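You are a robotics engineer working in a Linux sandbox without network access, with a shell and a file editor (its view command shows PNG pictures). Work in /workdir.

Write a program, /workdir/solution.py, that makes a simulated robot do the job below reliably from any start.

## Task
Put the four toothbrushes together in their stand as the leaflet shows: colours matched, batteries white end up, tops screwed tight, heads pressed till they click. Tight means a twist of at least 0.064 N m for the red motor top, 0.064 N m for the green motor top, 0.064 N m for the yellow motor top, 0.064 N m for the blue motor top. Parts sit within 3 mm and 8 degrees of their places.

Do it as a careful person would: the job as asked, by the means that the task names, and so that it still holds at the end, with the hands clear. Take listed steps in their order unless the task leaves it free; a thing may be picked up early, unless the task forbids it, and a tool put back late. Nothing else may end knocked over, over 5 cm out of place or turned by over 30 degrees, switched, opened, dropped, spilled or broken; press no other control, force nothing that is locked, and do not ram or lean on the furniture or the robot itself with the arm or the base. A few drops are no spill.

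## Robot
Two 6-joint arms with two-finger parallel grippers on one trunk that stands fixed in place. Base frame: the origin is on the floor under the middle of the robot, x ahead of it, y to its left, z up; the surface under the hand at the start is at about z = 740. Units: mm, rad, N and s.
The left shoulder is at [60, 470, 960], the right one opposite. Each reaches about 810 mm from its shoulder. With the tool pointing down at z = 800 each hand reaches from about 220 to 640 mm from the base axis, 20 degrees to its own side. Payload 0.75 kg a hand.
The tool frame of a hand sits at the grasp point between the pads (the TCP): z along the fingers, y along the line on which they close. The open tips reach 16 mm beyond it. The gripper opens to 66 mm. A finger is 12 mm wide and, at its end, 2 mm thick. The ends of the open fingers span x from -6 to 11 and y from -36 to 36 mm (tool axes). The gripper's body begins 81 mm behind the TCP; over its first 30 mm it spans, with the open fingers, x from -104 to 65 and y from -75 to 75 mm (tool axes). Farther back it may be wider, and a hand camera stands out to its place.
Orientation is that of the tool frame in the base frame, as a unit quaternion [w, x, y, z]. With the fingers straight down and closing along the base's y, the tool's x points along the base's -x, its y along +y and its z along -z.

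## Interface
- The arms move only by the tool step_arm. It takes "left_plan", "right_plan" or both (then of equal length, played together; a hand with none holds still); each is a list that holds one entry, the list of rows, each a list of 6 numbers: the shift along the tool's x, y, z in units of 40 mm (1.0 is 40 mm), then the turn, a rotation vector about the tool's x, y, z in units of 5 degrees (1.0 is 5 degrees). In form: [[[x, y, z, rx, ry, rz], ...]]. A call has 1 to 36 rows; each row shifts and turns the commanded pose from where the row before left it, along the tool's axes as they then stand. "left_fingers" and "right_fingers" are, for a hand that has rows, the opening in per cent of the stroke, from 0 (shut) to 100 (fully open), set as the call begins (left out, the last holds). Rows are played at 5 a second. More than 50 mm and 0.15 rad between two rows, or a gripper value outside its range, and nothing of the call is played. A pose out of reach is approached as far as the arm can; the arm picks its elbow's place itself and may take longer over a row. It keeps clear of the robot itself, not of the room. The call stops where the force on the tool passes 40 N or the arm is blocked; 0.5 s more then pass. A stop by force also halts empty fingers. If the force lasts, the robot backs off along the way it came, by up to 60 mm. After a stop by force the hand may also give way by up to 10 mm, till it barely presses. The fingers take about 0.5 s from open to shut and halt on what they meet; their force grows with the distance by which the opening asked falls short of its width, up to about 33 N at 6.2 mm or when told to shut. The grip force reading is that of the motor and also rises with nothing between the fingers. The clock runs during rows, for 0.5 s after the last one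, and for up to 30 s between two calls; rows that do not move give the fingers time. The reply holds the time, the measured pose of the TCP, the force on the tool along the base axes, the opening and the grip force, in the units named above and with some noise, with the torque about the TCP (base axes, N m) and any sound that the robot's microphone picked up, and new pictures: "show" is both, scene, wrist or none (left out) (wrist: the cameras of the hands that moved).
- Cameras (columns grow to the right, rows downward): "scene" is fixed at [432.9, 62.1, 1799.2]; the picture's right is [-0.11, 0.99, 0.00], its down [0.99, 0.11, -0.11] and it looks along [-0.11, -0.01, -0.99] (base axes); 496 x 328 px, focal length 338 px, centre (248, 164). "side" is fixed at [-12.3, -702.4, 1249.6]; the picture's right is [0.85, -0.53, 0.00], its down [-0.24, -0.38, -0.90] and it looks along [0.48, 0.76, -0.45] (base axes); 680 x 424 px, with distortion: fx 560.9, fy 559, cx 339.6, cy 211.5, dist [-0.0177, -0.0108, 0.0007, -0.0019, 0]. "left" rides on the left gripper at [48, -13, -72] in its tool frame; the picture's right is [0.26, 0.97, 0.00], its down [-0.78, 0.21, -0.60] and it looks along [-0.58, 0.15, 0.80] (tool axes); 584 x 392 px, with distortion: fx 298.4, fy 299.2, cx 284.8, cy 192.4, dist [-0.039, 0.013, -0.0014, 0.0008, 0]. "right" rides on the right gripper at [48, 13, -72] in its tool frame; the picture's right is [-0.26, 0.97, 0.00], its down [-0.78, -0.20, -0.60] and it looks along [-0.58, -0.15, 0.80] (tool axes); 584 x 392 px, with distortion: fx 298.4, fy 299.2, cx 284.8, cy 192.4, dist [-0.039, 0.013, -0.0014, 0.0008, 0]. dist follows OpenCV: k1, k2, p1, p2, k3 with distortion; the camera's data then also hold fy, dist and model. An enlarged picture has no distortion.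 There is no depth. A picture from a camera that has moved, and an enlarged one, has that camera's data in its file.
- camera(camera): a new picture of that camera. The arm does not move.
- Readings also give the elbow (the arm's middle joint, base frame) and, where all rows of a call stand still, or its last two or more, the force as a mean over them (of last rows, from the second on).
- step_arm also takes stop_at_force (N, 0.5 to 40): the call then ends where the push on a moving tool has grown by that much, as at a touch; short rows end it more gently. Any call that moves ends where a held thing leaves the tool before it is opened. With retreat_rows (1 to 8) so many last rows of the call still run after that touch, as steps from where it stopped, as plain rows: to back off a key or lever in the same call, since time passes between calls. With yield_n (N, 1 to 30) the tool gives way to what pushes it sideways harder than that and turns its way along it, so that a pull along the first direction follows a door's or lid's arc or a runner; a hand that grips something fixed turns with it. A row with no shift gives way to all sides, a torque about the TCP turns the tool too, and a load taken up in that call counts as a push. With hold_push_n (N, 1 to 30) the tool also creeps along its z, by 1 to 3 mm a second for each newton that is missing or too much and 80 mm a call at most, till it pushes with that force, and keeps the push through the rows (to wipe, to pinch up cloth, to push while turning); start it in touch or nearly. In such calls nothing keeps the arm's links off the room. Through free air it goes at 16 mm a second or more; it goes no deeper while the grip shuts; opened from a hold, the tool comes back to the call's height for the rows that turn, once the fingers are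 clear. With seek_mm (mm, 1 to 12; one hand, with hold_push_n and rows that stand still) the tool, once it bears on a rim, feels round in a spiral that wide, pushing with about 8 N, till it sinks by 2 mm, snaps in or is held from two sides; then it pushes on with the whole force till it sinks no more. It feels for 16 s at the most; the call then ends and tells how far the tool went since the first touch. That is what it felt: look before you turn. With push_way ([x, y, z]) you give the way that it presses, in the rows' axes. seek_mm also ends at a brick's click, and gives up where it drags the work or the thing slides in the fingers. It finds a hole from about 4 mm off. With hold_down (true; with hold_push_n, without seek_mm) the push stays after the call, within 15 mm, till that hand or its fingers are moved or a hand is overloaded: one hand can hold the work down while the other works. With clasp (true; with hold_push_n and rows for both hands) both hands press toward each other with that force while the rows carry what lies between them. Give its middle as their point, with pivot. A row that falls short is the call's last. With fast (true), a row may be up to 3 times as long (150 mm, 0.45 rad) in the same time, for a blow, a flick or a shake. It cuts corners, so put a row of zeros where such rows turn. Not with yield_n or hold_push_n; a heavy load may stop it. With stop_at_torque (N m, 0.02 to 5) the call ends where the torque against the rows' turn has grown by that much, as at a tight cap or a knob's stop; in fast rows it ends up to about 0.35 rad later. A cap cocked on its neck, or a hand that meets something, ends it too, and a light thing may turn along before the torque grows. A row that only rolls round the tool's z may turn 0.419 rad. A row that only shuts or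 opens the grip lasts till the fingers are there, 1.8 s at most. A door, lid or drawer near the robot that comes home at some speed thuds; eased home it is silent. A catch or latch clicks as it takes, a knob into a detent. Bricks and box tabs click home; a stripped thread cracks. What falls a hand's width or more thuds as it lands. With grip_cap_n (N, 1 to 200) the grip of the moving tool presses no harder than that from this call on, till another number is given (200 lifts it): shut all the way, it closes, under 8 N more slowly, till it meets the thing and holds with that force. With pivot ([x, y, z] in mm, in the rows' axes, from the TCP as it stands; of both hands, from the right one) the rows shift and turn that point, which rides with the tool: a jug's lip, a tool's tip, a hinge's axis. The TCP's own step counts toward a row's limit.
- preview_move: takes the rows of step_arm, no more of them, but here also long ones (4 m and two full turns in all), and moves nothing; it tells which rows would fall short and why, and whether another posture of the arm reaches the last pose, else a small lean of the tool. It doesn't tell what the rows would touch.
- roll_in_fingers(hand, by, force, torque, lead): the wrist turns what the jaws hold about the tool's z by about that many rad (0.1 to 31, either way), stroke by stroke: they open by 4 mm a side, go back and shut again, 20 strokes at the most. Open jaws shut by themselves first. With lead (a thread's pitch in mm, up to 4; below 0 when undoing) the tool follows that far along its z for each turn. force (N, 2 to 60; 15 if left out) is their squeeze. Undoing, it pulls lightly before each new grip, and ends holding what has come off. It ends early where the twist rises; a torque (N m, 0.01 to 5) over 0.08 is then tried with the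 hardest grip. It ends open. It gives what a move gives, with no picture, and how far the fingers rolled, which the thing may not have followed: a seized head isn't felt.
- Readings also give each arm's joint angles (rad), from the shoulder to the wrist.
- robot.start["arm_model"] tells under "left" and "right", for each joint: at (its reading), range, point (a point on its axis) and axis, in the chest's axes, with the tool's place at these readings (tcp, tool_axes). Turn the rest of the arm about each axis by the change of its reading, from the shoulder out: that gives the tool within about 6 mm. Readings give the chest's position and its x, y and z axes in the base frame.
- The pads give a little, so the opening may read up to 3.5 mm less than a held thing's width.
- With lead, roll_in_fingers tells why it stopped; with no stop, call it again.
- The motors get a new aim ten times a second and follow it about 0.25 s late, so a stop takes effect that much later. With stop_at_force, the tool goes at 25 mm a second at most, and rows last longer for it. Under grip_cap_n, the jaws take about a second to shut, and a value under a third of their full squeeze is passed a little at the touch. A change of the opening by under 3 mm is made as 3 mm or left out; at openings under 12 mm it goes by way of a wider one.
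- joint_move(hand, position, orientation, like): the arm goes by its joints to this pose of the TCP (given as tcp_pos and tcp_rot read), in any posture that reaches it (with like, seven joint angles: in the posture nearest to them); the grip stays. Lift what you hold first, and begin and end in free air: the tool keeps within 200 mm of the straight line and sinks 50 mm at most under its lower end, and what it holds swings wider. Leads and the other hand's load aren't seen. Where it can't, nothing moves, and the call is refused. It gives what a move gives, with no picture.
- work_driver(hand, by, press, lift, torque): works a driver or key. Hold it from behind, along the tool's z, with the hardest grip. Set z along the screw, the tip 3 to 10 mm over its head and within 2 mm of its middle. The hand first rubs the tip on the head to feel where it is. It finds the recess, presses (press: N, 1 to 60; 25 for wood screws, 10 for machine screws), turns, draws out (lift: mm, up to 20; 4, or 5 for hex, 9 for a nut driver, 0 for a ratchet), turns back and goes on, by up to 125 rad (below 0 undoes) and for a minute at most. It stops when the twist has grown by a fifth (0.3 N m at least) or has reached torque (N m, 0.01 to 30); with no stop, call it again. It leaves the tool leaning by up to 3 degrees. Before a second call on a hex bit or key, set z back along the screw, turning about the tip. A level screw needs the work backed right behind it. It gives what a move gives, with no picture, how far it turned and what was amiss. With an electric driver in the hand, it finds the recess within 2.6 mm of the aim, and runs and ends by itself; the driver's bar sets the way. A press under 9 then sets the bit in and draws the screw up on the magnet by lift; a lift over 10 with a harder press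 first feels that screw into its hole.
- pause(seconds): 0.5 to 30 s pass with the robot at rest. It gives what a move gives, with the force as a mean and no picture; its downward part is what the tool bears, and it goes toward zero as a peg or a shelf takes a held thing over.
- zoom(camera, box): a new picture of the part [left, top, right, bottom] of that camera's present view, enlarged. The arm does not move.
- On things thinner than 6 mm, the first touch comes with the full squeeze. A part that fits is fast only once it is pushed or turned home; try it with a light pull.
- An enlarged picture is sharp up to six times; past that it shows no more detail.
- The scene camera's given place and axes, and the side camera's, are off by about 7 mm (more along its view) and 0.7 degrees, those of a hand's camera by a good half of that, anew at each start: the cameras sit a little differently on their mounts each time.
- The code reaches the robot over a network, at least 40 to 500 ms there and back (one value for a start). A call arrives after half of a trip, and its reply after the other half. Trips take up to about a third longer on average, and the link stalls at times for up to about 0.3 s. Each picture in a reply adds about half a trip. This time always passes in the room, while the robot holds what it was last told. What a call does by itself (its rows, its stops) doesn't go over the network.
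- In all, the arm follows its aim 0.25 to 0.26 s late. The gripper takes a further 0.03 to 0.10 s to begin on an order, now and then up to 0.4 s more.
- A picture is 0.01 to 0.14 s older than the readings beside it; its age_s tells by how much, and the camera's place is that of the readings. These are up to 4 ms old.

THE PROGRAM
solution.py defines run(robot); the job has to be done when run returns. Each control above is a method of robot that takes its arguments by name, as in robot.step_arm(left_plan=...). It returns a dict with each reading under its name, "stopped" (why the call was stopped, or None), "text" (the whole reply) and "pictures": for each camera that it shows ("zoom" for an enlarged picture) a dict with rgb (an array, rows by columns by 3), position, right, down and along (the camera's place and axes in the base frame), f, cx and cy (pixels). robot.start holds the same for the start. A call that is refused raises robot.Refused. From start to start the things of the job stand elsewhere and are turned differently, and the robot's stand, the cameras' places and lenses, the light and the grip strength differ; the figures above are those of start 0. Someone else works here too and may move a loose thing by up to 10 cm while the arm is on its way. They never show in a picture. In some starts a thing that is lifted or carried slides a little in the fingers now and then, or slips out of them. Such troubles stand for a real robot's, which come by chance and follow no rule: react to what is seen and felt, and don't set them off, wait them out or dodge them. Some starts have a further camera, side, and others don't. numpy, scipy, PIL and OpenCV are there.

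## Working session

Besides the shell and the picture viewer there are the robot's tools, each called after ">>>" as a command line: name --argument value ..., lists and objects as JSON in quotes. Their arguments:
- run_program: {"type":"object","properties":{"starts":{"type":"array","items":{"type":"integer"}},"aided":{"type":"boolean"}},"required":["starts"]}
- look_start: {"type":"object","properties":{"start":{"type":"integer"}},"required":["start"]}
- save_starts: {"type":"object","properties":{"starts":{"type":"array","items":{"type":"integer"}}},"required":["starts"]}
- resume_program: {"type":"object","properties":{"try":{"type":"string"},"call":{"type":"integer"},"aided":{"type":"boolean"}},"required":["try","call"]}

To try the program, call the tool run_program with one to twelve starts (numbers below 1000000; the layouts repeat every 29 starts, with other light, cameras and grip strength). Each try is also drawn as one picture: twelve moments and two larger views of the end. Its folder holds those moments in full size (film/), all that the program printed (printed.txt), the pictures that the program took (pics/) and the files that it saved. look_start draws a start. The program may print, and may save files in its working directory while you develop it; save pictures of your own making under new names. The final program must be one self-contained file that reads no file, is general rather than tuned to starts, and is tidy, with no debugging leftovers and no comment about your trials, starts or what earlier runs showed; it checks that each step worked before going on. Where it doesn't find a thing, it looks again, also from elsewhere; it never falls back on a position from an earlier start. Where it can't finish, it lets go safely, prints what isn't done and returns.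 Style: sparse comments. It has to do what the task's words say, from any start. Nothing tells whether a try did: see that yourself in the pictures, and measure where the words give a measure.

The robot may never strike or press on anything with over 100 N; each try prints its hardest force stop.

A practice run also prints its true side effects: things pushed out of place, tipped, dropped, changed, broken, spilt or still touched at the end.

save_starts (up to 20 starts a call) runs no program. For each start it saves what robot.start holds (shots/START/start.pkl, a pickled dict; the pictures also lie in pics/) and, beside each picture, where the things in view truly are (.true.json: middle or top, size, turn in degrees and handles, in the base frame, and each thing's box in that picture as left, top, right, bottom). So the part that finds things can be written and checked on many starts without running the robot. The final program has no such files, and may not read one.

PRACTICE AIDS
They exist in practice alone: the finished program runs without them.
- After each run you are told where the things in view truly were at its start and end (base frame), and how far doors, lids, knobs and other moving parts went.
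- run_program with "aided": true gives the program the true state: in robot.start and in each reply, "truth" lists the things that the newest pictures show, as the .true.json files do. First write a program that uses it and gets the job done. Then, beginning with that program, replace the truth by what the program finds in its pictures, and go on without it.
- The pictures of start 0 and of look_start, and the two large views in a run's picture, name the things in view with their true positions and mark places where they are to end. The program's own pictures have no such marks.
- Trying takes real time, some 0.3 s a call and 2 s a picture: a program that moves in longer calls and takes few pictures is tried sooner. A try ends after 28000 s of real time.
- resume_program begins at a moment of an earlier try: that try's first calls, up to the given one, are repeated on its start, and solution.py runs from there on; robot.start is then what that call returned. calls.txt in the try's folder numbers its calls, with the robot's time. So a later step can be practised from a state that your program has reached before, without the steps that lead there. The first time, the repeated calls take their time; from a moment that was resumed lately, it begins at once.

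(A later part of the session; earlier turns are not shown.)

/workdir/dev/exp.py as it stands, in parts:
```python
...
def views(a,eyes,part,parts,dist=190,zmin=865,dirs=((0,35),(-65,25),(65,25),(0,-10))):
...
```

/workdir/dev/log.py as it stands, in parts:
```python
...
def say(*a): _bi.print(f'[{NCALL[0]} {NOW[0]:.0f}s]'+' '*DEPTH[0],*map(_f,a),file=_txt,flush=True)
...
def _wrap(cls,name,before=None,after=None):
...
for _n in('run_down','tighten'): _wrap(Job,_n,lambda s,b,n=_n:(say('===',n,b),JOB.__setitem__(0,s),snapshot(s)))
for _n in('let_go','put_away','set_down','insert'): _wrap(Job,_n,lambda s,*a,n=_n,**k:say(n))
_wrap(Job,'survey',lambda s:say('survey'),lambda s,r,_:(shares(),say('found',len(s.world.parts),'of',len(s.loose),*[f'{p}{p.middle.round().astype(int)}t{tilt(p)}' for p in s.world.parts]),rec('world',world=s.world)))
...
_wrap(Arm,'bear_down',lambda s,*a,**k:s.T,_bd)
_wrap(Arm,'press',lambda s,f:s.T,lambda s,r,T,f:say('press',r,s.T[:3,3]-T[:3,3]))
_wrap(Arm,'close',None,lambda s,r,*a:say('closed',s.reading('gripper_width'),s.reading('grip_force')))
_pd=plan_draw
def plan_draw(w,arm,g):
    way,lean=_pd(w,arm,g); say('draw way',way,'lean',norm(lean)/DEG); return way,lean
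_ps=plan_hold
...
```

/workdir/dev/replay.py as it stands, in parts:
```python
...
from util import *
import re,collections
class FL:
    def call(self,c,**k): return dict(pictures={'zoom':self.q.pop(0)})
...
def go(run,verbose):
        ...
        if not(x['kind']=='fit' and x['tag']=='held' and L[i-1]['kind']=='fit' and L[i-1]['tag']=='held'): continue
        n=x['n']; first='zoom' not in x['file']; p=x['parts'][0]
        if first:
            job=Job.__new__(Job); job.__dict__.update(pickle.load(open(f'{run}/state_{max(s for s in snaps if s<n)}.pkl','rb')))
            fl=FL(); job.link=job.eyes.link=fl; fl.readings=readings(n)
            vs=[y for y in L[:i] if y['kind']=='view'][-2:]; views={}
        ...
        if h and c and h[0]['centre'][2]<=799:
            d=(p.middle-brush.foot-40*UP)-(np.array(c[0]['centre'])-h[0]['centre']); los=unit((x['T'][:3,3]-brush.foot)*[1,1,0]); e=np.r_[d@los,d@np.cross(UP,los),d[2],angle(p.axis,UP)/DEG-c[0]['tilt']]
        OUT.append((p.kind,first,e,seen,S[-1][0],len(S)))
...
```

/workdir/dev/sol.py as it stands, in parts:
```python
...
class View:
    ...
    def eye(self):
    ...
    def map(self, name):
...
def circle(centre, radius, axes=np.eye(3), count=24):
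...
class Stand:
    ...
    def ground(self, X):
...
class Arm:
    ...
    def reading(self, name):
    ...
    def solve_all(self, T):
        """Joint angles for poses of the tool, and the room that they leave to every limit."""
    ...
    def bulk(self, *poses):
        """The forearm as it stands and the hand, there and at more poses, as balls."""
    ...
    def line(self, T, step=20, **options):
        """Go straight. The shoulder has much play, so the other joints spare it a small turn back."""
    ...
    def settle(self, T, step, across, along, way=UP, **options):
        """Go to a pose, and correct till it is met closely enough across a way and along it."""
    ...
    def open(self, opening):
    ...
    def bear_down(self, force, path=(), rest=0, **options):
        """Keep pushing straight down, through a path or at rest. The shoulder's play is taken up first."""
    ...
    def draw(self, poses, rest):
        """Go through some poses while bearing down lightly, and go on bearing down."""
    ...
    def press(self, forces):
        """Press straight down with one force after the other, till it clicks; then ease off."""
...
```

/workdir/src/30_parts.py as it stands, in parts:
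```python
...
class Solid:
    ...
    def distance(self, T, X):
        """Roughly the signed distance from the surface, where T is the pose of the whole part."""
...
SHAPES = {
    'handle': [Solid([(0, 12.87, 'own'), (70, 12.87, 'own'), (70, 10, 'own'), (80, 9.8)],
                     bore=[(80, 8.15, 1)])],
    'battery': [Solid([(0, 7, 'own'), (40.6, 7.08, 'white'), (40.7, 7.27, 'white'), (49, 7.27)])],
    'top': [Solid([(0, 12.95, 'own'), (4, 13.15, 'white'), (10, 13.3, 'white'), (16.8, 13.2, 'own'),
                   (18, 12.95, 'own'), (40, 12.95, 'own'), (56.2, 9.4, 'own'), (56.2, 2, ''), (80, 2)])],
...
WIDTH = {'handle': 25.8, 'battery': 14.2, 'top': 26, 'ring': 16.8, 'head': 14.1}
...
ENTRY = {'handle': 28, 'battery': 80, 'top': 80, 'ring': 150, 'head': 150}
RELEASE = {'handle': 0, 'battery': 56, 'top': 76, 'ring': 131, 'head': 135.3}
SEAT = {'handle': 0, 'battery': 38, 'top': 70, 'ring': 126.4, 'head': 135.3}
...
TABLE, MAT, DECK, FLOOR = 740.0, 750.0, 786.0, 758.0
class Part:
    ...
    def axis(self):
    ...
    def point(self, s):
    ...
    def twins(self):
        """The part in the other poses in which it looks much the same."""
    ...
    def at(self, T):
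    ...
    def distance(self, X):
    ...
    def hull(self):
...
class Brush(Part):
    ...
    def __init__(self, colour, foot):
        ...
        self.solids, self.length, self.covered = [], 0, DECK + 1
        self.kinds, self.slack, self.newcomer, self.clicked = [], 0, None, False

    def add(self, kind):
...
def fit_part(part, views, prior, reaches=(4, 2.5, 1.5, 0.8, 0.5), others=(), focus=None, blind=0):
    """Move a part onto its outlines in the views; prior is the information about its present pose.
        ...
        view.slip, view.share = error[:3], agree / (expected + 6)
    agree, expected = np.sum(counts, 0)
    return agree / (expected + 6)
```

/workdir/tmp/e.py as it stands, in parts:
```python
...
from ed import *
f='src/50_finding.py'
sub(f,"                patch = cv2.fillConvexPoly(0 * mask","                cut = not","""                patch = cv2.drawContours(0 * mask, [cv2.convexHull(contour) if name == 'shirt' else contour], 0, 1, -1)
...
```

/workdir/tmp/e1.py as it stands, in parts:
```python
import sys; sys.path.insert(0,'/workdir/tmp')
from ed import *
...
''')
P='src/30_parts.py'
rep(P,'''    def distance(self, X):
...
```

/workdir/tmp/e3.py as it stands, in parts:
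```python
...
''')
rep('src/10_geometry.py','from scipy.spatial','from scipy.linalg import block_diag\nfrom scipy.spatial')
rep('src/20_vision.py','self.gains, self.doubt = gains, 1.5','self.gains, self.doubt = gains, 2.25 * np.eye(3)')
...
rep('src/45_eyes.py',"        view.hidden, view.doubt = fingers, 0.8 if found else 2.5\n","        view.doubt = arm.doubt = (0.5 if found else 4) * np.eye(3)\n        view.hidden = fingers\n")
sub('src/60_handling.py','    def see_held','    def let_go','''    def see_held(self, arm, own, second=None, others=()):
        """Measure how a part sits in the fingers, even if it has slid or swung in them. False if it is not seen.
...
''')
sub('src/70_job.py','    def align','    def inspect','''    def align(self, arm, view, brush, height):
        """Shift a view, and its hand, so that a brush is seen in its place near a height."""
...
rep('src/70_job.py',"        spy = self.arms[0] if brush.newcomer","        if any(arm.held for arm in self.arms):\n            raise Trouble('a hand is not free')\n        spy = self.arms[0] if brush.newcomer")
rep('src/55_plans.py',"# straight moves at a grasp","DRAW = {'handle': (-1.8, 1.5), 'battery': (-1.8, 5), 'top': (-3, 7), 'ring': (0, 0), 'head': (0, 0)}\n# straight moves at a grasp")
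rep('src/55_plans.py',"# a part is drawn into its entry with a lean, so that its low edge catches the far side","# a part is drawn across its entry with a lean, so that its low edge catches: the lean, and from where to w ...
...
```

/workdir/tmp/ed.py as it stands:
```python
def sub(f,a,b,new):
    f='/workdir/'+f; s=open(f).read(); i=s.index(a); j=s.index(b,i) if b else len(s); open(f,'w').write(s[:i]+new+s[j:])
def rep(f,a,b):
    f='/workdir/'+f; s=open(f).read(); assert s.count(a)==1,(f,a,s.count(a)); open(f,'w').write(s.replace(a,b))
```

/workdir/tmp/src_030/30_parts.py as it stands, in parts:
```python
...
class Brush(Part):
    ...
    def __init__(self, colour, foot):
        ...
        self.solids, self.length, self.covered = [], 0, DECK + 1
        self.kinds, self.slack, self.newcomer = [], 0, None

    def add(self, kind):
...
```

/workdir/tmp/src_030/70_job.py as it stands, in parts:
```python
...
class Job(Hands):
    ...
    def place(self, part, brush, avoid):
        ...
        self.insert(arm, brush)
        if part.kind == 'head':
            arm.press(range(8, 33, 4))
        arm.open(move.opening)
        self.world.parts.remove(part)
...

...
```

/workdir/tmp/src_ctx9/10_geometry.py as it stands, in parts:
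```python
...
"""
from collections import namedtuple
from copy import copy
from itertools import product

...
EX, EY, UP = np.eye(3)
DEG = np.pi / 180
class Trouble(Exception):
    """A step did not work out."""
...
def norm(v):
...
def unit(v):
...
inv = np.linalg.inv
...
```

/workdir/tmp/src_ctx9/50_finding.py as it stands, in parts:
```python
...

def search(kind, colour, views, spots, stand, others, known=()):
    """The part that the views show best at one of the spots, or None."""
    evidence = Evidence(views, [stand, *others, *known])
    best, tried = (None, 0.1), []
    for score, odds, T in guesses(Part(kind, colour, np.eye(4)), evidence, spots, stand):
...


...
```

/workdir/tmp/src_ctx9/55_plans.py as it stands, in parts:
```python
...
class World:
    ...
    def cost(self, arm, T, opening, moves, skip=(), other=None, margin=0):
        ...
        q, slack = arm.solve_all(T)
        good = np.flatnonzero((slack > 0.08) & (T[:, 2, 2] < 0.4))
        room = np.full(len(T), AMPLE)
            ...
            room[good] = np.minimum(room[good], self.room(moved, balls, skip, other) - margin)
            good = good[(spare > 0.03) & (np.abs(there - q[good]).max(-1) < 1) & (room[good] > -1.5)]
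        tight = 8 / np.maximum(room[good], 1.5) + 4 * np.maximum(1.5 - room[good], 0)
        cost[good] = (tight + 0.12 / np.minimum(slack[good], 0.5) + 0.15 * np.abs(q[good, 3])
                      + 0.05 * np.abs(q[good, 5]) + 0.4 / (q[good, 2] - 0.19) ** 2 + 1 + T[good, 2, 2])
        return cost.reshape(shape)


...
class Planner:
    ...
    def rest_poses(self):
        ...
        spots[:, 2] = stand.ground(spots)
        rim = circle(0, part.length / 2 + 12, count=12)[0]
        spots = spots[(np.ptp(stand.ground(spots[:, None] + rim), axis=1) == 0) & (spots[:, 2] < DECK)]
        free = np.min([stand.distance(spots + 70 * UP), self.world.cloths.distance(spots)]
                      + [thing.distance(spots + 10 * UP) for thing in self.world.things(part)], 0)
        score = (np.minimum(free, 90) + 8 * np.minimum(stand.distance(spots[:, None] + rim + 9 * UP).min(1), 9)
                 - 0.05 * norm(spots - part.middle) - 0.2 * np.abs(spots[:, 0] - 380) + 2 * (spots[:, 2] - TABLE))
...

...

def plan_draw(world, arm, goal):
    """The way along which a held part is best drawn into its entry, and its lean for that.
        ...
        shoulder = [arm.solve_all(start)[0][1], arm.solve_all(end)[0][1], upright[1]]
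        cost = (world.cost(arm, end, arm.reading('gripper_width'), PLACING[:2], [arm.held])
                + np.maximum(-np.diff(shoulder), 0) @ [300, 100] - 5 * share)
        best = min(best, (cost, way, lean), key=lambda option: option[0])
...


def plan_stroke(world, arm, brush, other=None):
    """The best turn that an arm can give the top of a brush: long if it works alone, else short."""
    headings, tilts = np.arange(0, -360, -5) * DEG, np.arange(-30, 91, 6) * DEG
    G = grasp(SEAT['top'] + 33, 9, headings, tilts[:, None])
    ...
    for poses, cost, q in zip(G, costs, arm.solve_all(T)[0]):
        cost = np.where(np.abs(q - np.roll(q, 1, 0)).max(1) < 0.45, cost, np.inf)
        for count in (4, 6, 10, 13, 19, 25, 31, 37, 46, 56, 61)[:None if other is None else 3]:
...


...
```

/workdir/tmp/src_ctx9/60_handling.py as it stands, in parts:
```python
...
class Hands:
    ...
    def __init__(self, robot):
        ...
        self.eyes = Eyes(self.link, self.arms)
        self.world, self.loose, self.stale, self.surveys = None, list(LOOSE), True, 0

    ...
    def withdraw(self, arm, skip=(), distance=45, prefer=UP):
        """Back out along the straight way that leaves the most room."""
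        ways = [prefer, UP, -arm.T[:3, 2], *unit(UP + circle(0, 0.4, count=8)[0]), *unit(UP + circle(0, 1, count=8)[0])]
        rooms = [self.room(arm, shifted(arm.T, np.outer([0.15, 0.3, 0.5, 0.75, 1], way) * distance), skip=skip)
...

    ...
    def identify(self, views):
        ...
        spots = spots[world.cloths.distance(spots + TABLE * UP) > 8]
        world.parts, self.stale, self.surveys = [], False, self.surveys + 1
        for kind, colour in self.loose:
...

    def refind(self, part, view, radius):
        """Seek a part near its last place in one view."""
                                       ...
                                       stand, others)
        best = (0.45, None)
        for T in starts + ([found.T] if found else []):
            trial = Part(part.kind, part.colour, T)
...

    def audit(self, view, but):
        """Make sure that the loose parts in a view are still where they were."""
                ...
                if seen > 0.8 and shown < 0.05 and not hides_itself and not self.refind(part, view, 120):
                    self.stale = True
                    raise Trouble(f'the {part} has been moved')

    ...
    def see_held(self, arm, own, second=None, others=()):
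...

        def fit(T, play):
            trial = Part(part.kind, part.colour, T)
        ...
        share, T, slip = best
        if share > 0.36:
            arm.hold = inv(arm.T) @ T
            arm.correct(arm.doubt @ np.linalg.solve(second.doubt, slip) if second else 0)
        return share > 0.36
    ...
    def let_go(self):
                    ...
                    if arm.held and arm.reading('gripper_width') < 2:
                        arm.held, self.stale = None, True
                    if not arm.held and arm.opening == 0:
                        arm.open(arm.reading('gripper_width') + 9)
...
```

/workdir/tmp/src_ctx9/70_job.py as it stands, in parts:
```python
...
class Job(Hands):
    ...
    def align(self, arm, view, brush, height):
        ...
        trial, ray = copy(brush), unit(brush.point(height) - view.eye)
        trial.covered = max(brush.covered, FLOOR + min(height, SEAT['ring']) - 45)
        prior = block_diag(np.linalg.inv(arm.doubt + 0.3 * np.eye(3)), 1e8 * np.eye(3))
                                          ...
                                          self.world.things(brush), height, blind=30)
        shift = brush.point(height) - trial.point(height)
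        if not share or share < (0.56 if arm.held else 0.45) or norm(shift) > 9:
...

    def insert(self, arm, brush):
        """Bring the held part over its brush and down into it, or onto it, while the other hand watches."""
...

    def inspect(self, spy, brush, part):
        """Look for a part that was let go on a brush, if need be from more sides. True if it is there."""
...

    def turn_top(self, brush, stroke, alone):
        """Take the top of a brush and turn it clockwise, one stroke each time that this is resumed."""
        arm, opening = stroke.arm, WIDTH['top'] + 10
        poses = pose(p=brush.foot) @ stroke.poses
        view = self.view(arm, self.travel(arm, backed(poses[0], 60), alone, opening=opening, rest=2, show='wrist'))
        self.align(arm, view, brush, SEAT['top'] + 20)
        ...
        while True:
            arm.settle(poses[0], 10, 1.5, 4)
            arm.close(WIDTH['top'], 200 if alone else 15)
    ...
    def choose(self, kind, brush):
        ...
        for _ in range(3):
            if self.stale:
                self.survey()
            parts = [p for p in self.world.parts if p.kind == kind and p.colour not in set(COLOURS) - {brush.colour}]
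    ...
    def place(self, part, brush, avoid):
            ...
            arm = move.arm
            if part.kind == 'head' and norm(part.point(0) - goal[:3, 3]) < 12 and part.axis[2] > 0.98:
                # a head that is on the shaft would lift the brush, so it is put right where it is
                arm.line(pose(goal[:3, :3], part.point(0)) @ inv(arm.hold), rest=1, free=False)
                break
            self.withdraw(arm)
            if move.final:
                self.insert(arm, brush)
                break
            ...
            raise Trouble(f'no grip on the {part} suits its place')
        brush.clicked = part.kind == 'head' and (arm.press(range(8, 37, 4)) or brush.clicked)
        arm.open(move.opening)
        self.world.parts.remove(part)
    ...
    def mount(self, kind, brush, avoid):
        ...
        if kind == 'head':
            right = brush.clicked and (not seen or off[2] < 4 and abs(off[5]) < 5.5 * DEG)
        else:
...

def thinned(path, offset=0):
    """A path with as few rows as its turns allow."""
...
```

```bash
cd /workdir && cat > tmp/e2.py <<'EOF'
import sys; sys.path.insert(0,'/workdir/tmp')
from ed import *
rep('src/10_geometry.py','from collections import namedtuple','import re\nfrom collections import namedtuple')
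P='src/55_plans.py'
rep(P,"good = np.flatnonzero((slack > 0.08) & (T[:, 2, 2] < 0.4))","good = np.flatnonzero((slack > 0.03) & (T[:, 2, 2] < 0.4))")
rep(P,"good = good[(spare > 0.03) &","good = good[(spare > 0.01) &")
sub(P,"        cost[good] = (tight","        return cost.reshape",'''        cramped = 0.12 / np.minimum(slack[good], 0.5) + 100 * np.maximum(0.08 - slack[good], 0)
        cost[good] = (tight + cramped + 0.15 * np.abs(q[good, 3]) + 0.05 * np.abs(q[good, 5])
                      + 0.4 / (q[good, 2] - 0.19) ** 2 + 1 + T[good, 2, 2])
''')
sub(P,"        rim = circle(0, part.length","        spots = spots[(np.ptp",'''        disc = around(0 * UP, 60, 10)
        disc = disc[norm(disc) < part.length / 2 + 15]
''')
rep(P,"stand.ground(spots[:, None] + rim)","stand.ground(spots[:, None] + disc)")
rep(P,"stand.distance(spots[:, None] + rim + 9 * UP)","stand.distance(spots[:, None] + disc + 9 * UP)")
rep(P,"def plan_draw(world, arm, goal):","def plan_draw(world, arm, goal, other=None):")
rep(P,"PLACING[:2], [arm.held])\n","PLACING[:2], [arm.held], other)\n")
sub(P,"    headings, tilts = np.arange(0, -360, -5)","        cost = np.where(np.abs(q - np.roll",'''    grips = [(33, 9, tilt, 0) for tilt in range(-30, 91, 6)] + [(37, 4, tilt, 0.5) for tilt in range(48, 67, 2)]
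    height, depth, tilt, own = np.array(grips).T[..., None]
    G = grasp(SEAT['top'] + height, depth, np.arange(0, -360, -5) * DEG, tilt * DEG)
    T = pose(p=brush.foot) @ G
    costs = own + world.cost(arm, T, WIDTH['top'] + 10, [(0, 0), (25, 0), (60, 0)], [brush], other)
    best = Stroke(np.inf, arm, None, 0)
    for poses, cost, q in zip(G, costs, arm.solve_all(T)[0]):
''')

F='src/50_finding.py'
rep(F,"def search(kind, colour, views, spots, stand, others, known=()):","def search(kind, colour, views, spots, stand, others, known=(), least=0.1):")
rep(F,"best, tried = (None, 0.1), []","best, tried = (None, least), []")

H='src/60_handling.py'
rep(H,"self.world, self.loose, self.stale, self.surveys = None, list(LOOSE), True, 0","self.world, self.loose, self.gone, self.stale, self.surveys = None, list(LOOSE), [], True, 0")
rep(H,"ways = [prefer, UP,","ways = [unit(prefer), UP,")
sub(H,"        world.parts, self.stale, self.surveys = [], False","    def refind(",'''        former, world.parts, self.surveys = world.parts, [], self.surveys + 1
        for kind, colour in self.loose:
            former = [old for old in former if all(norm(old.middle - part.middle) > 15 for part in world.parts)]
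            part = next((old for old in former if (old.kind, old.colour) == (kind, colour)), None)
            for skip in (self.gone, [])[not self.gone:]:
                found = search(kind, colour, views, spots, world.stand, world.things(), [world.leaflet, *skip],
                               0.2 if part else 0.1)
                if found:
                    part = found.at(shifted(found.T, -world.stand.distance(found.hull()).min() * UP))
                    break
            world.parts += [part] if part else []
        self.stale = len(world.parts) < len(self.loose) and self.surveys < 3

    def forget(self, part):
        """A part is not where it was thought to be, so the next survey looks elsewhere first."""
        self.world.parts = [other for other in self.world.parts if other is not part]
        self.gone, self.stale = self.gone[-3:] + [part], True

''')
sub(H,"        best = (0.45, None)\n        for T in starts","    def audit(",'''
        def fit(trial):
            share = fit_part(trial, [view], resting(trial, 5, 2), (6, 3.5, 2, 1.2, 0.8), others)
            return share - 0.02 * abs(stand.distance(trial.hull()).min()) * (not perched), trial

        share, best = best_fit(fit, [part.at(T) for T in starts] + [found] * bool(found), 0.02)
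        part.T = best.T if share > 0.47 else part.T
        return share > 0.47

''')
rep(H,'''                    self.stale = True
                    raise Trouble(f'the {part} has been moved')''','''                    self.forget(part)
                    raise Trouble(f'the {part} has been moved')''')
rep(H,'''            self.stale = True
            raise Trouble(f'the {part} is not where it was')''','''            self.forget(part)
            raise Trouble(f'the {part} is not where it was')''')
sub(H,"        def fit(T, play):","        if share > 0.36:",'''        def fit(trial, play=(1.5, 0.8, 1.5, 1.5, 4, 1.5)):
            share = fit_part(trial, views, certainty(play, arm.T[:3, :3]), others=others, focus=0)
            return share * (trial.distance(apply(arm.T, 10 * UP)) < 8), trial, views[-1].slip

        best = best_fit(fit, [copy(part)])
        if best[0] < 0.6:
            other = best_fit(lambda trial: fit(trial, [3, 0.8, 3, 1.5, 8, 1.5]), map(part.at, slides(arm, views, others)))
            best = other if other[0] > best[0] + 0.08 else best
        share, found, slip = best
''')
rep(H,"arm.hold = inv(arm.T) @ T\n","arm.hold = inv(arm.T) @ found.T\n")
rep(H,'''                        arm.held, self.stale = None, True
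''','''                        self.forget(arm.held)
                        arm.held = None
''')
rep('src/30_parts.py','''    agree, expected = np.sum(counts, 0)
    return agree / (expected + 6)''','''    agree, expected = np.sum(counts, 0)
    return agree / (expected + 6)


def best_fit(fit, trials, margin=0):
    """The best that fit gives (share, part, ...) for some trials and for the twins of the best among them."""
    best = None
    for trial in trials:
        result = fit(trial)
        best = result if best is None or result[0] > best[0] + margin else best
    twin = max(map(fit, best[1].twins()), key=lambda result: result[0], default=best)
    return twin if twin[0] > best[0] + 0.05 else best''')

J='src/70_job.py'
sub(J,"        trial.covered = max(brush.covered","        shift = brush.point(height)",'''        trial.covered = max(brush.covered, FLOOR + height - 45)
        prior = block_diag(np.linalg.inv(arm.doubt + 0.3 * np.eye(3)), 1e8 * np.eye(3))
        others = self.world.things(brush) + [brush.newcomer] * ('top' in brush.kinds and bool(brush.newcomer))
        share = brush.solids and fit_part(trial, [view], prior, (6, 4, 2.5, 1.5, 0.8, 0.5), others, height, blind=30)
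''')
sub(J,"    def insert(self","    def inspect(self",'''    def over(self, arm, brush, gap, aside=0 * EX, lean=0 * EX):
        """The tool's pose with which the held part is some way over its entry."""
        T = self.on(brush, ENTRY[arm.held.kind] + gap)
        return twisted(T, np.r_[aside, lean], T[:3, 3]) @ inv(arm.hold)

    def entered(self, part, brush):
        """Whether the held part has found its way in. A head that misses the shaft goes too far."""
        if part.kind == 'head':
            return self.link.clicked or -10.7 < gap_of(part) < -2.5
        return gap_of(part) < -{'top': 2, 'handle': 24}.get(part.kind, 12) and norm((part.point(0) - brush.foot)[:2]) < 15

    def offer(self, arm, brush, tried):
        """Set the held part on its entry, twice at the most, while the other hand watches from a new side."""
        part, spy, over = arm.held, self.other(arm), partial(self.over, arm, brush)
        kind, entry, clear = part.kind, ENTRY[part.kind], brush.proud(part.kind)
        fall = 4 + int(entry - min(RELEASE[kind], entry - 3)) // 3
        way, lean = plan_draw(self.world, arm, self.on(brush, entry))
        poses = [arm.T, over(clear + 10, lean=lean), over(RELEASE[kind] - entry)]
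        tried.append(self.watch(spy, brush.point(entry + 5), [brush, part], poses, tried))
        seen = self.sight(arm, brush, {spy: tried[-1], arm: self.view(arm)})
        if self.world.cost(arm, over(0), arm.reading('gripper_width'), PLACING[:2], [part]) == np.inf:
            raise Trouble(f'the {part} has slid too far in the fingers')
        way, lean = plan_draw(self.world, arm, self.on(brush, entry), spy.bulk())
        before, beyond = np.outer(DRAW[kind], way)
        for _ in range(2):
            if lean.any() or abs(gap_of(part) - clear - 22) > 8 or norm((part.point(0) - brush.foot)[:2]) > 6:
                arm.line(over(clear + 16, lean=lean), 6)
            arm.line(over(clear + 7, lean=lean), 4, rest=2)
            if not self.sight(arm, brush) and not seen:
                raise Trouble(f'the {part} is not seen in the fingers')
            arm.settle(over(clear + 3.5, before * (not clear), lean), 2.5, 1 if lean.any() else 0.7, 2)
            if clear:
                # the top first passes over the battery, which then keeps it from straying
                arm.line(over(3.5, lean=lean), 2, rest=1, free=False)
                arm.line(over(3, before, lean), 2, free=False)
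            if not clear or gap_of(part) < 5.3:
                arm.line(over(-1.5, before, lean), 2, free=False)
                if lean.any():
                    arm.draw([over(-1, beyond, lean), over(-1, beyond * 0.7), over(-1)], fall)
                else:
                    arm.bear_down(2.5, rest=fall)
                if not self.entered(part, brush) and kind != 'head' and (brush.missed or not clear):
                    arm.bear_down(4, rest=3, seek_mm=3)
                if clear:
                    self.sight(arm, brush)
                if self.entered(part, brush):
                    return
            brush.missed = True
            arm.line(shifted(arm.T, (clear + 16 - gap_of(part)) * UP), 6)
        raise Trouble(f'the {part} does not go in')

    def insert(self, arm, brush):
        """Bring the held part over its brush and down into it, or onto it."""
        part, clear, tried = arm.held, brush.proud(arm.held.kind), []
        self.link.clicked = brush.missed = False
        for left in (2, 1, 0):
            self.travel(arm, self.over(arm, brush, clear + 26))
            try:
                return self.offer(arm, brush, tried)
            except Trouble:
                if not left or arm.reading('gripper_width') < 2:
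                    raise
            if self.entered(part, brush):
                return
            arm.line(shifted(arm.T, max(clear + 26 - gap_of(part), 0) * UP), 8)

''')
sub(J,"            best = (0.45, None)\n            for lift","    def turn_top(",'''            prior, others = certainty([0.4, 0.4, 3, 0.5, 0.5, 15]), self.world.things(brush)
            share, best = best_fit(lambda trial: (fit_part(trial, [close], prior, others=others), trial),
                                   [part.at(shifted(part.T, lift * UP)) for lift in (0, 5, 10, 16)], 0.03)
            if share > 0.48:
                part.T = best.T
                break
        part.covered = -np.inf
        return share > 0.48

''')
rep(J,'''        poses = pose(p=brush.foot) @ stroke.poses
''','''        # bearing down stretches the arm a little
        poses = pose(p=brush.foot - 1.2 * alone * unit((brush.foot - arm.shoulder) * [1, 1, 0])) @ stroke.poses
''')
rep(J,"arm.settle(poses[0], 10, 1.5, 4)","arm.settle(poses[0], 10, 1.5 if alone else 3, 4)")
rep(J,"            if self.stale:\n                self.survey()","            while self.stale:\n                self.survey()")
sub(J,"            if part.kind == 'head' and norm(part.point(0)","            if move.final:",'''            if part.kind == 'head' and norm(part.point(0) - goal[:3, 3]) < 12 and part.axis[2] > 0.98:
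                # a head that is on the shaft would lift the brush, so it is put right where it is
                self.link.clicked = part.point(0)[2] < goal[2, 3] + 2.5
                arm.line(pose(goal[:3, :3], part.point(0)) @ inv(arm.hold), rest=1, free=False)
                break
            self.withdraw(arm, prefer=UP * (20 if abs(part.axis[2]) > 0.95 else 1))
''')
sub(J,"        brush.clicked = part.kind == 'head' and","        arm.open(move.opening)",'''        if part.kind == 'head':
            arm.press(range(8, 37, 4), part.point(0)[2] - goal[2, 3] + 5)
''')
rep(J,"right = brush.clicked and (not seen or off[2] < 4 and abs(off[5]) < 5.5 * DEG)","right = off[2] < 3 and abs(off[5]) < 5.5 * DEG if seen else self.link.clicked")
rep(J,"def thinned(",'''def gap_of(part):
    """How far the foot of a part is over its entry."""
    return part.point(0)[2] - FLOOR - ENTRY[part.kind]


def thinned(''')
rep('src/10_geometry.py','from itertools import product','from functools import partial\nfrom itertools import product')
rep('src/30_parts.py',"self.kinds, self.slack, self.newcomer, self.clicked = [], 0, None, False\n",'''self.kinds, self.slack, self.newcomer, self.missed = [], 0, None, False

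    def proud(self, kind):
        """How far the brush stands up beyond the entry for a part."""
        return max(self.length - ENTRY[kind], 0)
''')
EOF
python3 tmp/e2.py && python3 build.py && python3 dev/names.py dev/sol.py
```

```text
unused globals ['angle']
unknown attrs ['BACK', 'CELL', 'CORNER', 'HALF', 'HIGH', 'Refused', 'SIZE', '_replace', 'arm', 'final', 'give', 'goal', 'poses', 'start', 'sweep']
long lines 5 lines 2182
```

```bash
cd /workdir && cat > tmp/e3.py <<'EOF'
import sys; sys.path.insert(0,'/workdir/tmp')
from ed import *
J='src/70_job.py'
rep('src/30_parts.py',"self.kinds, self.slack, self.newcomer, self.missed = [], 0, None, False\n","self.kinds, self.slack, self.newcomer = [], 0, None\n")
rep(J,"        for _ in range(2):\n            if lean.any() or abs","        for again in (len(tried) > 1, True):\n            if lean.any() or abs")
rep(J,"(brush.missed or not clear)","(again or not clear)")
rep(J,"            brush.missed = True\n","")
rep(J,"        if self.world.cost(arm, over(0), arm.reading('gripper_width'), PLACING[:2], [part]) == np.inf:\n","        if self.askew(arm, brush):\n")
rep(J,"    def entered(self",'''    def askew(self, arm, brush):
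        T = self.over(arm, brush, 0)
        return self.world.cost(arm, T, arm.reading('gripper_width'), PLACING[:2], [arm.held]) == np.inf

    def entered(self''')
sub(J,"        self.link.clicked = brush.missed = False","    def inspect(",'''        self.link.clicked = False
        for left in (2, 1, 0):
            self.travel(arm, self.over(arm, brush, clear + 26))
            try:
                return self.offer(arm, brush, tried)
            except Trouble:
                held = arm.reading('gripper_width') > 2
                if held and self.entered(part, brush):
                    return
                if not (held and left) or self.askew(arm, brush):
                    raise
            arm.line(shifted(arm.T, max(clear + 26 - gap_of(part), 0) * UP), 8)

''')
L='dev/log.py'
rep(L,"_wrap(Arm,'press',lambda s,f:s.T,lambda s,r,T,f:say('press',r,s.T[:3,3]-T[:3,3]))","_wrap(Arm,'press',lambda s,*a:s.T,lambda s,r,T,*a:say('press',s.link.clicked,s.T[:3,3]-T[:3,3]))")
rep(L,"def plan_draw(w,arm,g):\n    way,lean=_pd(w,arm,g);","def plan_draw(*a):\n    way,lean=_pd(*a);")
rep(L,"for _n in('let_go','put_away','set_down','insert'):","for _n in('let_go','put_away','set_down','insert','offer'):")
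EOF
python3 tmp/e3.py && python3 build.py && python3 dev/names.py dev/sol.py; export OMP_NUM_THREADS=1 OPENBLAS_NUM_THREADS=1; (time python3 dev/replay.py 033_start118 > tmp/r1.txt 2>&1) 2>&1 | grep real & python3 dev/replay.py 033_start121 > tmp/r2.txt 2>&1; wait; cat tmp/r1.txt tmp/r2.txt; cat dev/rm.py; cat dev/util.py
```

```text
unused globals ['angle']
unknown attrs ['BACK', 'CELL', 'CORNER', 'HALF', 'HIGH', 'Refused', 'SIZE', '_replace', 'arm', 'final', 'give', 'goal', 'poses', 'start', 'sweep']
long lines 5 lines 2186
real	0m33.511s
('battery', False) 4 seen 4 searched 0 median [0.1 0.2 0.  0. ] p80 [0.6 0.6 0.5 1.3] max [0.7 1.1 0.8 1.7]
('battery', True) 4 seen 4 searched 0 median [-0.2 -0.   0.2  0.3] p80 [0.5 0.4 0.6 0.6] max [0.7 0.5 0.9 0.9]
('handle', False) 4 seen 4 searched 0
('handle', True) 4 seen 4 searched 0
('head', False) 15 seen 10 searched 15 median [-0.1 -0.8 -0.1  5.4] p80 [0.5 3.8 0.4 7.1] max [0.5 4.1 0.4 8.2]
('head', True) 11 seen 8 searched 11 median [ 0.  -1.5  0.6  4.7] p80 [0.3 3.8 1.5 8.4] max [ 0.3  4.5  1.7 10.3]
('ring', False) 4 seen 4 searched 0 median [-0.3 -0.2  0.  -0.3] p80 [ 0.5  0.8  0.3 72.9] max [  0.7   1.    0.4 177.9]
('ring', True) 4 seen 4 searched 1 median [-0.4 -0.3  0.   1.1] p80 [ 0.7  0.8  0.5 72.1] max [  0.7   1.3   0.6 177. ]
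('top', False) 10 seen 10 searched 0 median [-0.2  0.2  0.  -0.1] p80 [0.9 0.8 0.9 1.4] max [1.5 1.1 1.3 2.2]
('top', True) 4 seen 4 searched 0 median [0.4 0.6 0.1 0.1] p80 [0.6 0.8 0.3 1.5] max [0.8 0.9 0.3 2.1]
('battery', False) 4 seen 4 searched 0 median [-0.4 -0.1  0.4  0. ] p80 [0.8 0.4 0.7 0.3] max [1.2 0.6 0.8 0.6]
('battery', True) 4 seen 4 searched 0 median [ 0.2 -0.3  0.3  0.6] p80 [0.2 0.4 0.7 0.8] max [0.2 0.5 0.7 0.8]
('handle', False) 4 seen 4 searched 0
('handle', True) 4 seen 4 searched 0
('head', False) 4 seen 3 searched 4 median [-0.7 -0.7  0.7  0.4] p80 [1.9 1.2 2.7 4.6] max [2.9 1.5 5.5 9.7]
('head', True) 3 seen 3 searched 3 median [-0.1 -0.9  0.7  0.5] p80 [2.  1.  3.7 6.9] max [ 2.9  1.1  5.7 11.1]
('ring', False) 4 seen 4 searched 0 median [ 0.2 -0.2 -0.4 -0.2] p80 [0.4 0.4 0.6 0.9] max [0.4 0.7 0.8 1.2]
('ring', True) 4 seen 4 searched 0 median [-0.3 -0.1  0.1  0.4] p80 [0.5 1.5 0.7 1.9] max [0.8 2.2 1.2 3.5]
('top', False) 8 seen 8 searched 0 median [ 0.2 -0.2  0.3  0.1] p80 [0.9 0.6 0.5 0.7] max [1.3 0.8 0.7 1. ]
('top', True) 4 seen 4 searched 1 median [ 1.6 -0.4 -0.7 -0.8] p80 [1.8 0.9 0.7 1.3] max [2.  1.  0.7 1.6]
import sys; sys.path.insert(0,'/workdir/dev')
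from util import *
import re
rng=np.random.default_rng(0); IM=[]
for run in sorted(glob.glob('/workdir/runs/'+sys.argv[1]+'*')):
    L=load(run); calls={x['n']:x for x in L if x['kind']=='call'}; out=[]
    for x in L:
        if x['kind']=='fit' and x['tag']==sys.argv[2] and x['parts'][0].kind=='head':
            p=x['parts'][0]; v=logview(run,x)
            tr=[t for t in calls[x['n']]['r'].get('truth') or [] if 'head' in t['name'] and norm(t['centre']-p.middle)<25]
            if p.axis[2]<.98: continue
            ty=tr[0]['yaw']+90 if tr else np.nan; res=[]
            for d in (-10,0,10):
                q=copy(p); q.T=pose(rot_z((d+np.nan_to_num(ty))*DEG),p.T[:3,3])
                s=fit_part(q,[v],resting(q,3,2),(3.5,2,1.2,.8,.5)); res.append((log_rot(q.T[:3,:3])[2]/DEG,s))
            res=np.array(res); out.append(f"{x['n']}:{ty:.0f}|{log_rot(p.T[:3,:3])[2]/DEG:.0f}>{'/'.join(f'{a:.0f}' for a in res[:,0])}({res[1,1]:.2f})")
            if f"{run[-3:]}:{x['n']}" in sys.argv: IM.append(showfit(v,[q]))
    print(run[-3:],*out)
if IM:
    IM=[cv2.resize(i,(438,294),interpolation=cv2.INTER_AREA) for i in IM]; IM+=[0*IM[0]]*(-len(IM)%4); cv2.imwrite('/workdir/tmp/m.png',np.vstack([np.hstack(IM[i:i+4]) for i in range(0,len(IM),4)]))
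import sys,json,glob,pickle,os; sys.path.insert(0,'/workdir'); sys.path.insert(0,'/workdir/dev')
from sol import *
import sol
from mont import mont
np.set_printoptions(precision=2,suppress=True,linewidth=170)
def loadpic(f):
    p=json.load(open(f[:-4]+'.json')); p['rgb']=cv2.imread(f)[:,:,::-1].copy(); return p
def canvas(v,k=1): return cv2.resize(np.clip(v.rgb[:,:,::-1]*255,0,255).astype(np.uint8),None,fx=k,fy=k,interpolation=cv2.INTER_CUBIC)
def dots(im,v,X,col=(255,0,255),k=1):
    for u in v.project(X[v.depth(X)>5]): cv2.circle(im,tuple(np.round(((u+.5)*k-.5)*8).astype(int)),5,col,-1,cv2.LINE_AA,3)
    return im
def load(run):
    out=[]
    with open(run+'/log.pkl','rb') as f:
        while True:
            try: out.append(pickle.load(f))
            except (EOFError,pickle.UnpicklingError): return out

def logview(run,x):
    v=View(loadpic(run+'/'+x['file']),x['gains']); v.T=x['T']
    if 'hidden' in x: v.hidden=np.unpackbits(x['hidden'])[:v.hidden.size].reshape(v.hidden.shape).astype(v.hidden.dtype)
    return v
def showfit(v,parts,k=1):
    im=canvas(v,k)
    for p in parts: dots(im,v,p.edges(v).X,k=k)
    return im
```

```bash
cd /workdir && cat >> dev/util.py <<'EOF'
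def renew_part(p):
    if p.kind=='brush':
        kinds,slack=p.kinds,p.slack; p.kinds,p.solids,p.length=[],[],0
        for k in kinds: p.add(k)
        p.slack=slack
    else: p.solids=SHAPES[p.kind]
    return p
def renew(job):
    for p in job.world.parts+list(job.world.brushes.values()): renew_part(p)
    job.__dict__.setdefault('gone',[]); return job
EOF
python3 - <<'EOF'
import sys; sys.path.insert(0,'/workdir/tmp')
from ed import *
rep('dev/replay.py',"            fl=FL();","            renew(job); fl=FL();")
rep('dev/replay.py',"first='zoom' not in x['file']; p=x['parts'][0]","first='zoom' not in x['file']; p=renew_part(x['parts'][0])")
rep('dev/rm.py',"p=x['parts'][0];","p=renew_part(x['parts'][0]);")
EOF
export OMP_NUM_THREADS=1 OPENBLAS_NUM_THREADS=1; (for s in 118 117 122; do python3 dev/replay.py 033_start$s | grep -E "head|ring"; done > tmp/r1.txt 2>&1) & (for s in 121 123 124; do python3 dev/replay.py 033_start$s | grep -E "head|ring"; done > tmp/r2.txt 2>&1); wait; cat tmp/r1.txt tmp/r2.txt
```

```text
('head', False) 15 seen 15 searched 15 median [-0.8  1.2 -0.  -0.1] p80 [0.9 1.2 0.  0.5] max [1.  1.2 0.  0.5]
('head', True) 11 seen 11 searched 11 median [-0.6  1.5  0.4 -0.4] p80 [0.7 1.6 0.5 0.5] max [0.7 1.6 0.6 0.6]
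('ring', False) 4 seen 4 searched 0 median [-0.1 -0.1  0.  -0.3] p80 [ 0.9  0.7  0.1 71.9] max [  1.    1.    0.2 178. ]
('ring', True) 4 seen 4 searched 0 median [-0.3 -0.5  0.1  1.1] p80 [ 0.9  0.9  0.4 72.8] max [  1.4   1.1   0.7 177.1]
('head', False) 9 seen 9 searched 9 median [-0.1 -0.2  0.4  0.2] p80 [0.6 1.7 0.7 0.5] max [0.8 1.8 1.1 1.1]
('head', True) 6 seen 6 searched 6 median [-0.4 -0.8  1.   0.7] p80 [0.8 1.7 1.1 1.1] max [2.  1.7 1.5 1.4]
('ring', False) 4 seen 4 searched 0 median [ 0.  -0.3 -0.2 -0.8] p80 [0.4 0.4 0.4 0.9] max [0.6 0.4 0.4 0.9]
('ring', True) 4 seen 4 searched 0 median [ 0.  -0.4  0.5  0.6] p80 [0.6 0.5 1.  1.2] max [0.8 0.7 1.1 1.4]
('head', False) 6 seen 6 searched 6 median [-0.6  0.4  0.5 -0.2] p80 [0.7 0.4 0.6 0.2] max [0.7 0.4 0.7 0.3]
('head', True) 5 seen 5 searched 5 median [-0.4  0.3  0.5  0.3] p80 [0.4 0.3 0.8 0.5] max [0.4 0.3 1.  0.6]
('ring', False) 4 seen 4 searched 1 median [ 0.   0.1 -0.  -0.9] p80 [0.5 0.6 0.8 1.6] max [0.8 1.1 1.6 2.4]
('ring', True) 4 seen 4 searched 0 median [-0.2 -0.2  0.1  1.3] p80 [0.3 0.8 0.7 1.6] max [0.4 1.2 0.8 1.7]
('head', False) 4 seen 4 searched 4 median [-0.1 -1.   0.5 -0. ] p80 [0.3 1.4 0.8 0.8] max [0.6 1.5 1.1 1.5]
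('head', True) 3 seen 3 searched 3 median [ 0.  -1.   0.9  0.3] p80 [0.2 1.3 1.4 0.4] max [0.3 1.4 1.7 0.5]
('ring', False) 4 seen 4 searched 0 median [ 0.2 -0.1 -0.6 -0.1] p80 [0.4 0.4 0.9 0.9] max [0.7 0.6 1.  1.2]
('ring', True) 4 seen 4 searched 0 median [-0.2 -0.7  0.4  2. ] p80 [0.8 1.  1.1 3.3] max [1.6 1.1 1.1 3.5]
('head', False) 9 seen 9 searched 9 median [-0.4  0.5  0.4  0.4] p80 [0.4 0.5 0.4 0.4] max [0.4 0.5 0.4 0.4]
('head', True) 7 seen 7 searched 7 median [-0.7  1.1  0.1 -0.6] p80 [0.7 1.1 0.1 0.6] max [0.7 1.1 0.1 0.6]
('ring', False) 5 seen 5 searched 0 median [ 0.1 -0.1 -0.1 -0.3] p80 [1.1 0.6 0.3 0.7] max [1.5 0.7 0.4 1.6]
('ring', True) 4 seen 4 searched 0 median [ 0.1 -0.2 -0.   0.9] p80 [0.5 0.8 0.6 2.1] max [0.6 1.  0.6 3.1]
('ring', False) 4 seen 4 searched 0 median [ 0.2 -0.2  0.4 -1. ] p80 [ 0.6  0.4  0.6 72.2] max [  1.    0.6   0.7 178.6]
('ring', True) 5 seen 5 searched 0 median [ 0.6 -0.5 -1.   0.1] p80 [ 1.1  2.1  1.7 40.6] max [  1.4   5.1   2.2 178.1]
```

```bash
cd /workdir && python3 - <<'EOF'
import sys; sys.path.insert(0,'/workdir/tmp')
from ed import *
rep('dev/util.py',"        p.slack=slack\n","""        p.slack=slack
        if os.environ.get('NOSHAFT') and 'top' in kinds: p.solids[2].colours[-1]=''
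""")
rep('dev/replay.py',"d=(p.middle-brush.foot-40*UP)-","d=(p.middle-1.5*(p.kind=='head')*p.T[:3,0]-brush.foot-40*UP)-")
rep('dev/replay.py',"        if first:\n","        if os.environ.get('ONLY') and p.kind not in os.environ['ONLY']: continue\n        if first:\n")
EOF
export OMP_NUM_THREADS=1 OPENBLAS_NUM_THREADS=1 ONLY="ring head"; (python3 dev/replay.py 033 > tmp/r1.txt 2>&1) & (NOSHAFT=1 python3 dev/replay.py 033 > tmp/r2.txt 2>&1); wait; cat tmp/r1.txt; echo; cat tmp/r2.txt; python3 dev/replay.py 033_start124 ring | head -12
```

```text
('head', False) 46 seen 46 searched 46 median [-0.  -0.2  0.4  0.1] p80 [0.7 1.  0.7 0.5] max [1.5 1.1 1.1 1.5]
('head', True) 35 seen 35 searched 35 median [-0.  -0.2  0.6  0.2] p80 [0.5 1.1 1.1 0.7] max [1.  1.4 1.7 1.4]
('ring', False) 41 seen 41 searched 1 median [ 0.2 -0.1 -0.  -0.6] p80 [0.8 0.6 0.7 1.2] max [  1.7   1.3   1.8 178.6]
('ring', True) 38 seen 38 searched 0 median [ 0.  -0.4  0.1  0.7] p80 [0.7 0.9 1.  1.8] max [  1.6   5.1   2.2 178.1]

('head', False) 46 seen 46 searched 46 median [ 0.  -0.3  0.4  0.1] p80 [0.6 0.9 0.5 0.5] max [1.7 1.1 1.  1.5]
('head', True) 35 seen 35 searched 35 median [-0.1 -0.1  0.7  0.2] p80 [0.6 0.9 0.9 0.7] max [0.7 1.2 1.6 1.4]
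('ring', False) 41 seen 41 searched 2 median [ 0.2 -0.1 -0.2 -0.6] p80 [0.7 0.7 0.6 1.5] max [  1.7   1.3   1.6 178.7]
('ring', True) 38 seen 38 searched 2 median [ 0.1 -0.3  0.1  0.5] p80 [0.6 1.  0.9 1.7] max [  1.6   2.2   2.4 178.1]
124 939 rin F 1 [-1.1 -5.1 -2.2  6.3] [0.84, 0.17, 0.61] 3
124 959 rin F 1 [ 0.6 -0.4 -1.6 -0.2] [0.81, 0.79, 0.66] 3
124 962 rin   1 [ 0.2 -0.3  0.7 -0.7] [0.88, 0.73, 0.94] 3
124 982 rin F 1 [   1.4   -0.5   -0.1 -178.1] [0.8, 0.61, 0.92] 3
124 986 rin   1 [   0.3   -0.6    0.3 -178.6] [0.67, 0.87, 0.89] 3
124 1003 rin F 1 [-0.6 -0.5  0.   0.9] [0.79, 0.73, 0.92] 3
124 1006 rin   1 [-0.2  0.1  0.5 -1.2] [0.67, 0.8, 0.93] 3
124 1028 rin F 1 [ 0.9 -1.3 -1.   0.1] [0.8, 0.81, 0.84] 3
124 1031 rin   1 [ 1.  -0.1 -0.6 -0.8] [0.64, 0.75, 0.9] 3
('ring', False) 4 seen 4 searched 0 median [ 0.2 -0.2  0.4 -1. ] p80 [ 0.6  0.4  0.6 72.2] max [  1.    0.6   0.7 178.6]
('ring', True) 5 seen 5 searched 0 median [ 0.6 -0.5 -1.   0.1] p80 [ 1.1  2.1  1.7 40.6] max [  1.4   5.1   2.2 178.1]
```

```bash
cd /workdir && export OMP_NUM_THREADS=1 OPENBLAS_NUM_THREADS=1 ONLY="ring head"; SHOW="939 959" python3 dev/replay.py 033_start124 >/dev/null; NOSHAFT=1 python3 dev/replay.py 033_start124 ring | head -2; ./lv 033_start124 925 950 | cut -c1-200
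```

```text
124 939 rin F 1 [-0.5 -1.4  0.3  4.3] [0.83, 0.33, 0.57, 0.76] 11
124 959 rin F 1 [ 0.8 -0.5 -2.4 -0.3] [0.82, 0.85, 0.65] 3
[926 2069s] plan blue ring right cost 4.21 take 20 give 20 open 26.80 tip s 5.45 
[926 2069s] === MOUNT ring blue brush
[926 2069s]  plan blue ring right cost 4.21 take 20 give 20 open 26.80 tip s 5.45 
[929 2084s]  view 993_right unlocated
[930 2084s]  measure blue ring True moved [ 0.6  1.9 -3.7] tilt 3 nudge [0.  0.  4.5] [0.89, 0.88, 0.37, 0.12, 0.24, 0.92, 0.92, 0.74] TRUE [359.0, -326.0, 744.0] t0 y175.0
[930 2084s]  plan blue ring right cost 4.22 take -10 give -10 open 26.80 tip s 3.43 
[932 2088s]  settle [ 0.   0.  -5.6] n 2 bend 1.83
[933 2090s]  settle [0.2 1.1 2.5] n 1 bend 1.85
[934 2091s]  settle [-0.3  0.8 -1. ] n 1 bend 1.85
[935 2093s]  closed 15.90 32.80
[936 2094s]  insert
[938 2106s]    view 1002_left unlocated
[938 2106s]   watch left from [-47. 168.  67.]
[939 2106s]   view 1003_right unlocated
[939 2106s]   align left [-4.6 -1.8  1.1] [0.79]
[939 2106s]   align right [-4.4 -1.1  1.3] [0.7]
[939 2106s]   held True foot [0.6 1.1 3.7] turn [ 7.  -2.7 -1.6] [0.75] [0.77, 0.58] TRUE [481.0, -84.0, 928.0] t2 y7.0
[939 2106s]   !! insert the blue ring has slid too far in the fingers
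[939 2106s]  !! mount the blue ring has slid too far in the fingers
[939 2106s] PRINT Trying again: the blue ring has slid too far in the fingers.
[939 2106s] let_go
[939 2106s]  put_away
[939 2106s]   set_down
[941 2118s]    view 1006_right unlocated
[941 2118s]    held True foot [-0.3  0.   0.9] turn [ 1.2 -3.3 -0.5] [0.88] [0.88] TRUE [467.0, -296.0, 792.0] t6 y139.0
[942 2118s]    held True foot [-0.5  0.7 -0.2] turn [-0.5 -0.4 -0.1] [0.82] [0.82] TRUE [467.0, -296.0, 792.0] t6 y139.0
[945 2123s]    bear 1.50  moved [-0.8 -1.1 -5.9] foot [ -23.9 -210.8   -8.6] F [3.0, 0.2, 6.6] Tq [-0.05, 0.2, -0.02]
[947 2126s] === MOUNT ring blue brush
[947 2126s]  plan blue ring right cost 3.57 take -10 give -10 open 26.80 tip s 3.43 
[948 2128s]  view 1013_right unlocated
[949 2128s]  measure blue ring True moved [ 1.5 -0.8  0.6] tilt 7 nudge [0. 0. 5.] [0.75, 0.84, 0.67, 0.67, 0.58, 0.7, 0.91, 0.53] TRUE [460.0, -297.0, 754.0] t0 y140.0
[949 2128s]  plan blue ring right cost 3.90 take 10 give 10 open 26.80 tip s 3.43 
[950 2135s]  view 1015_right unlocated
```

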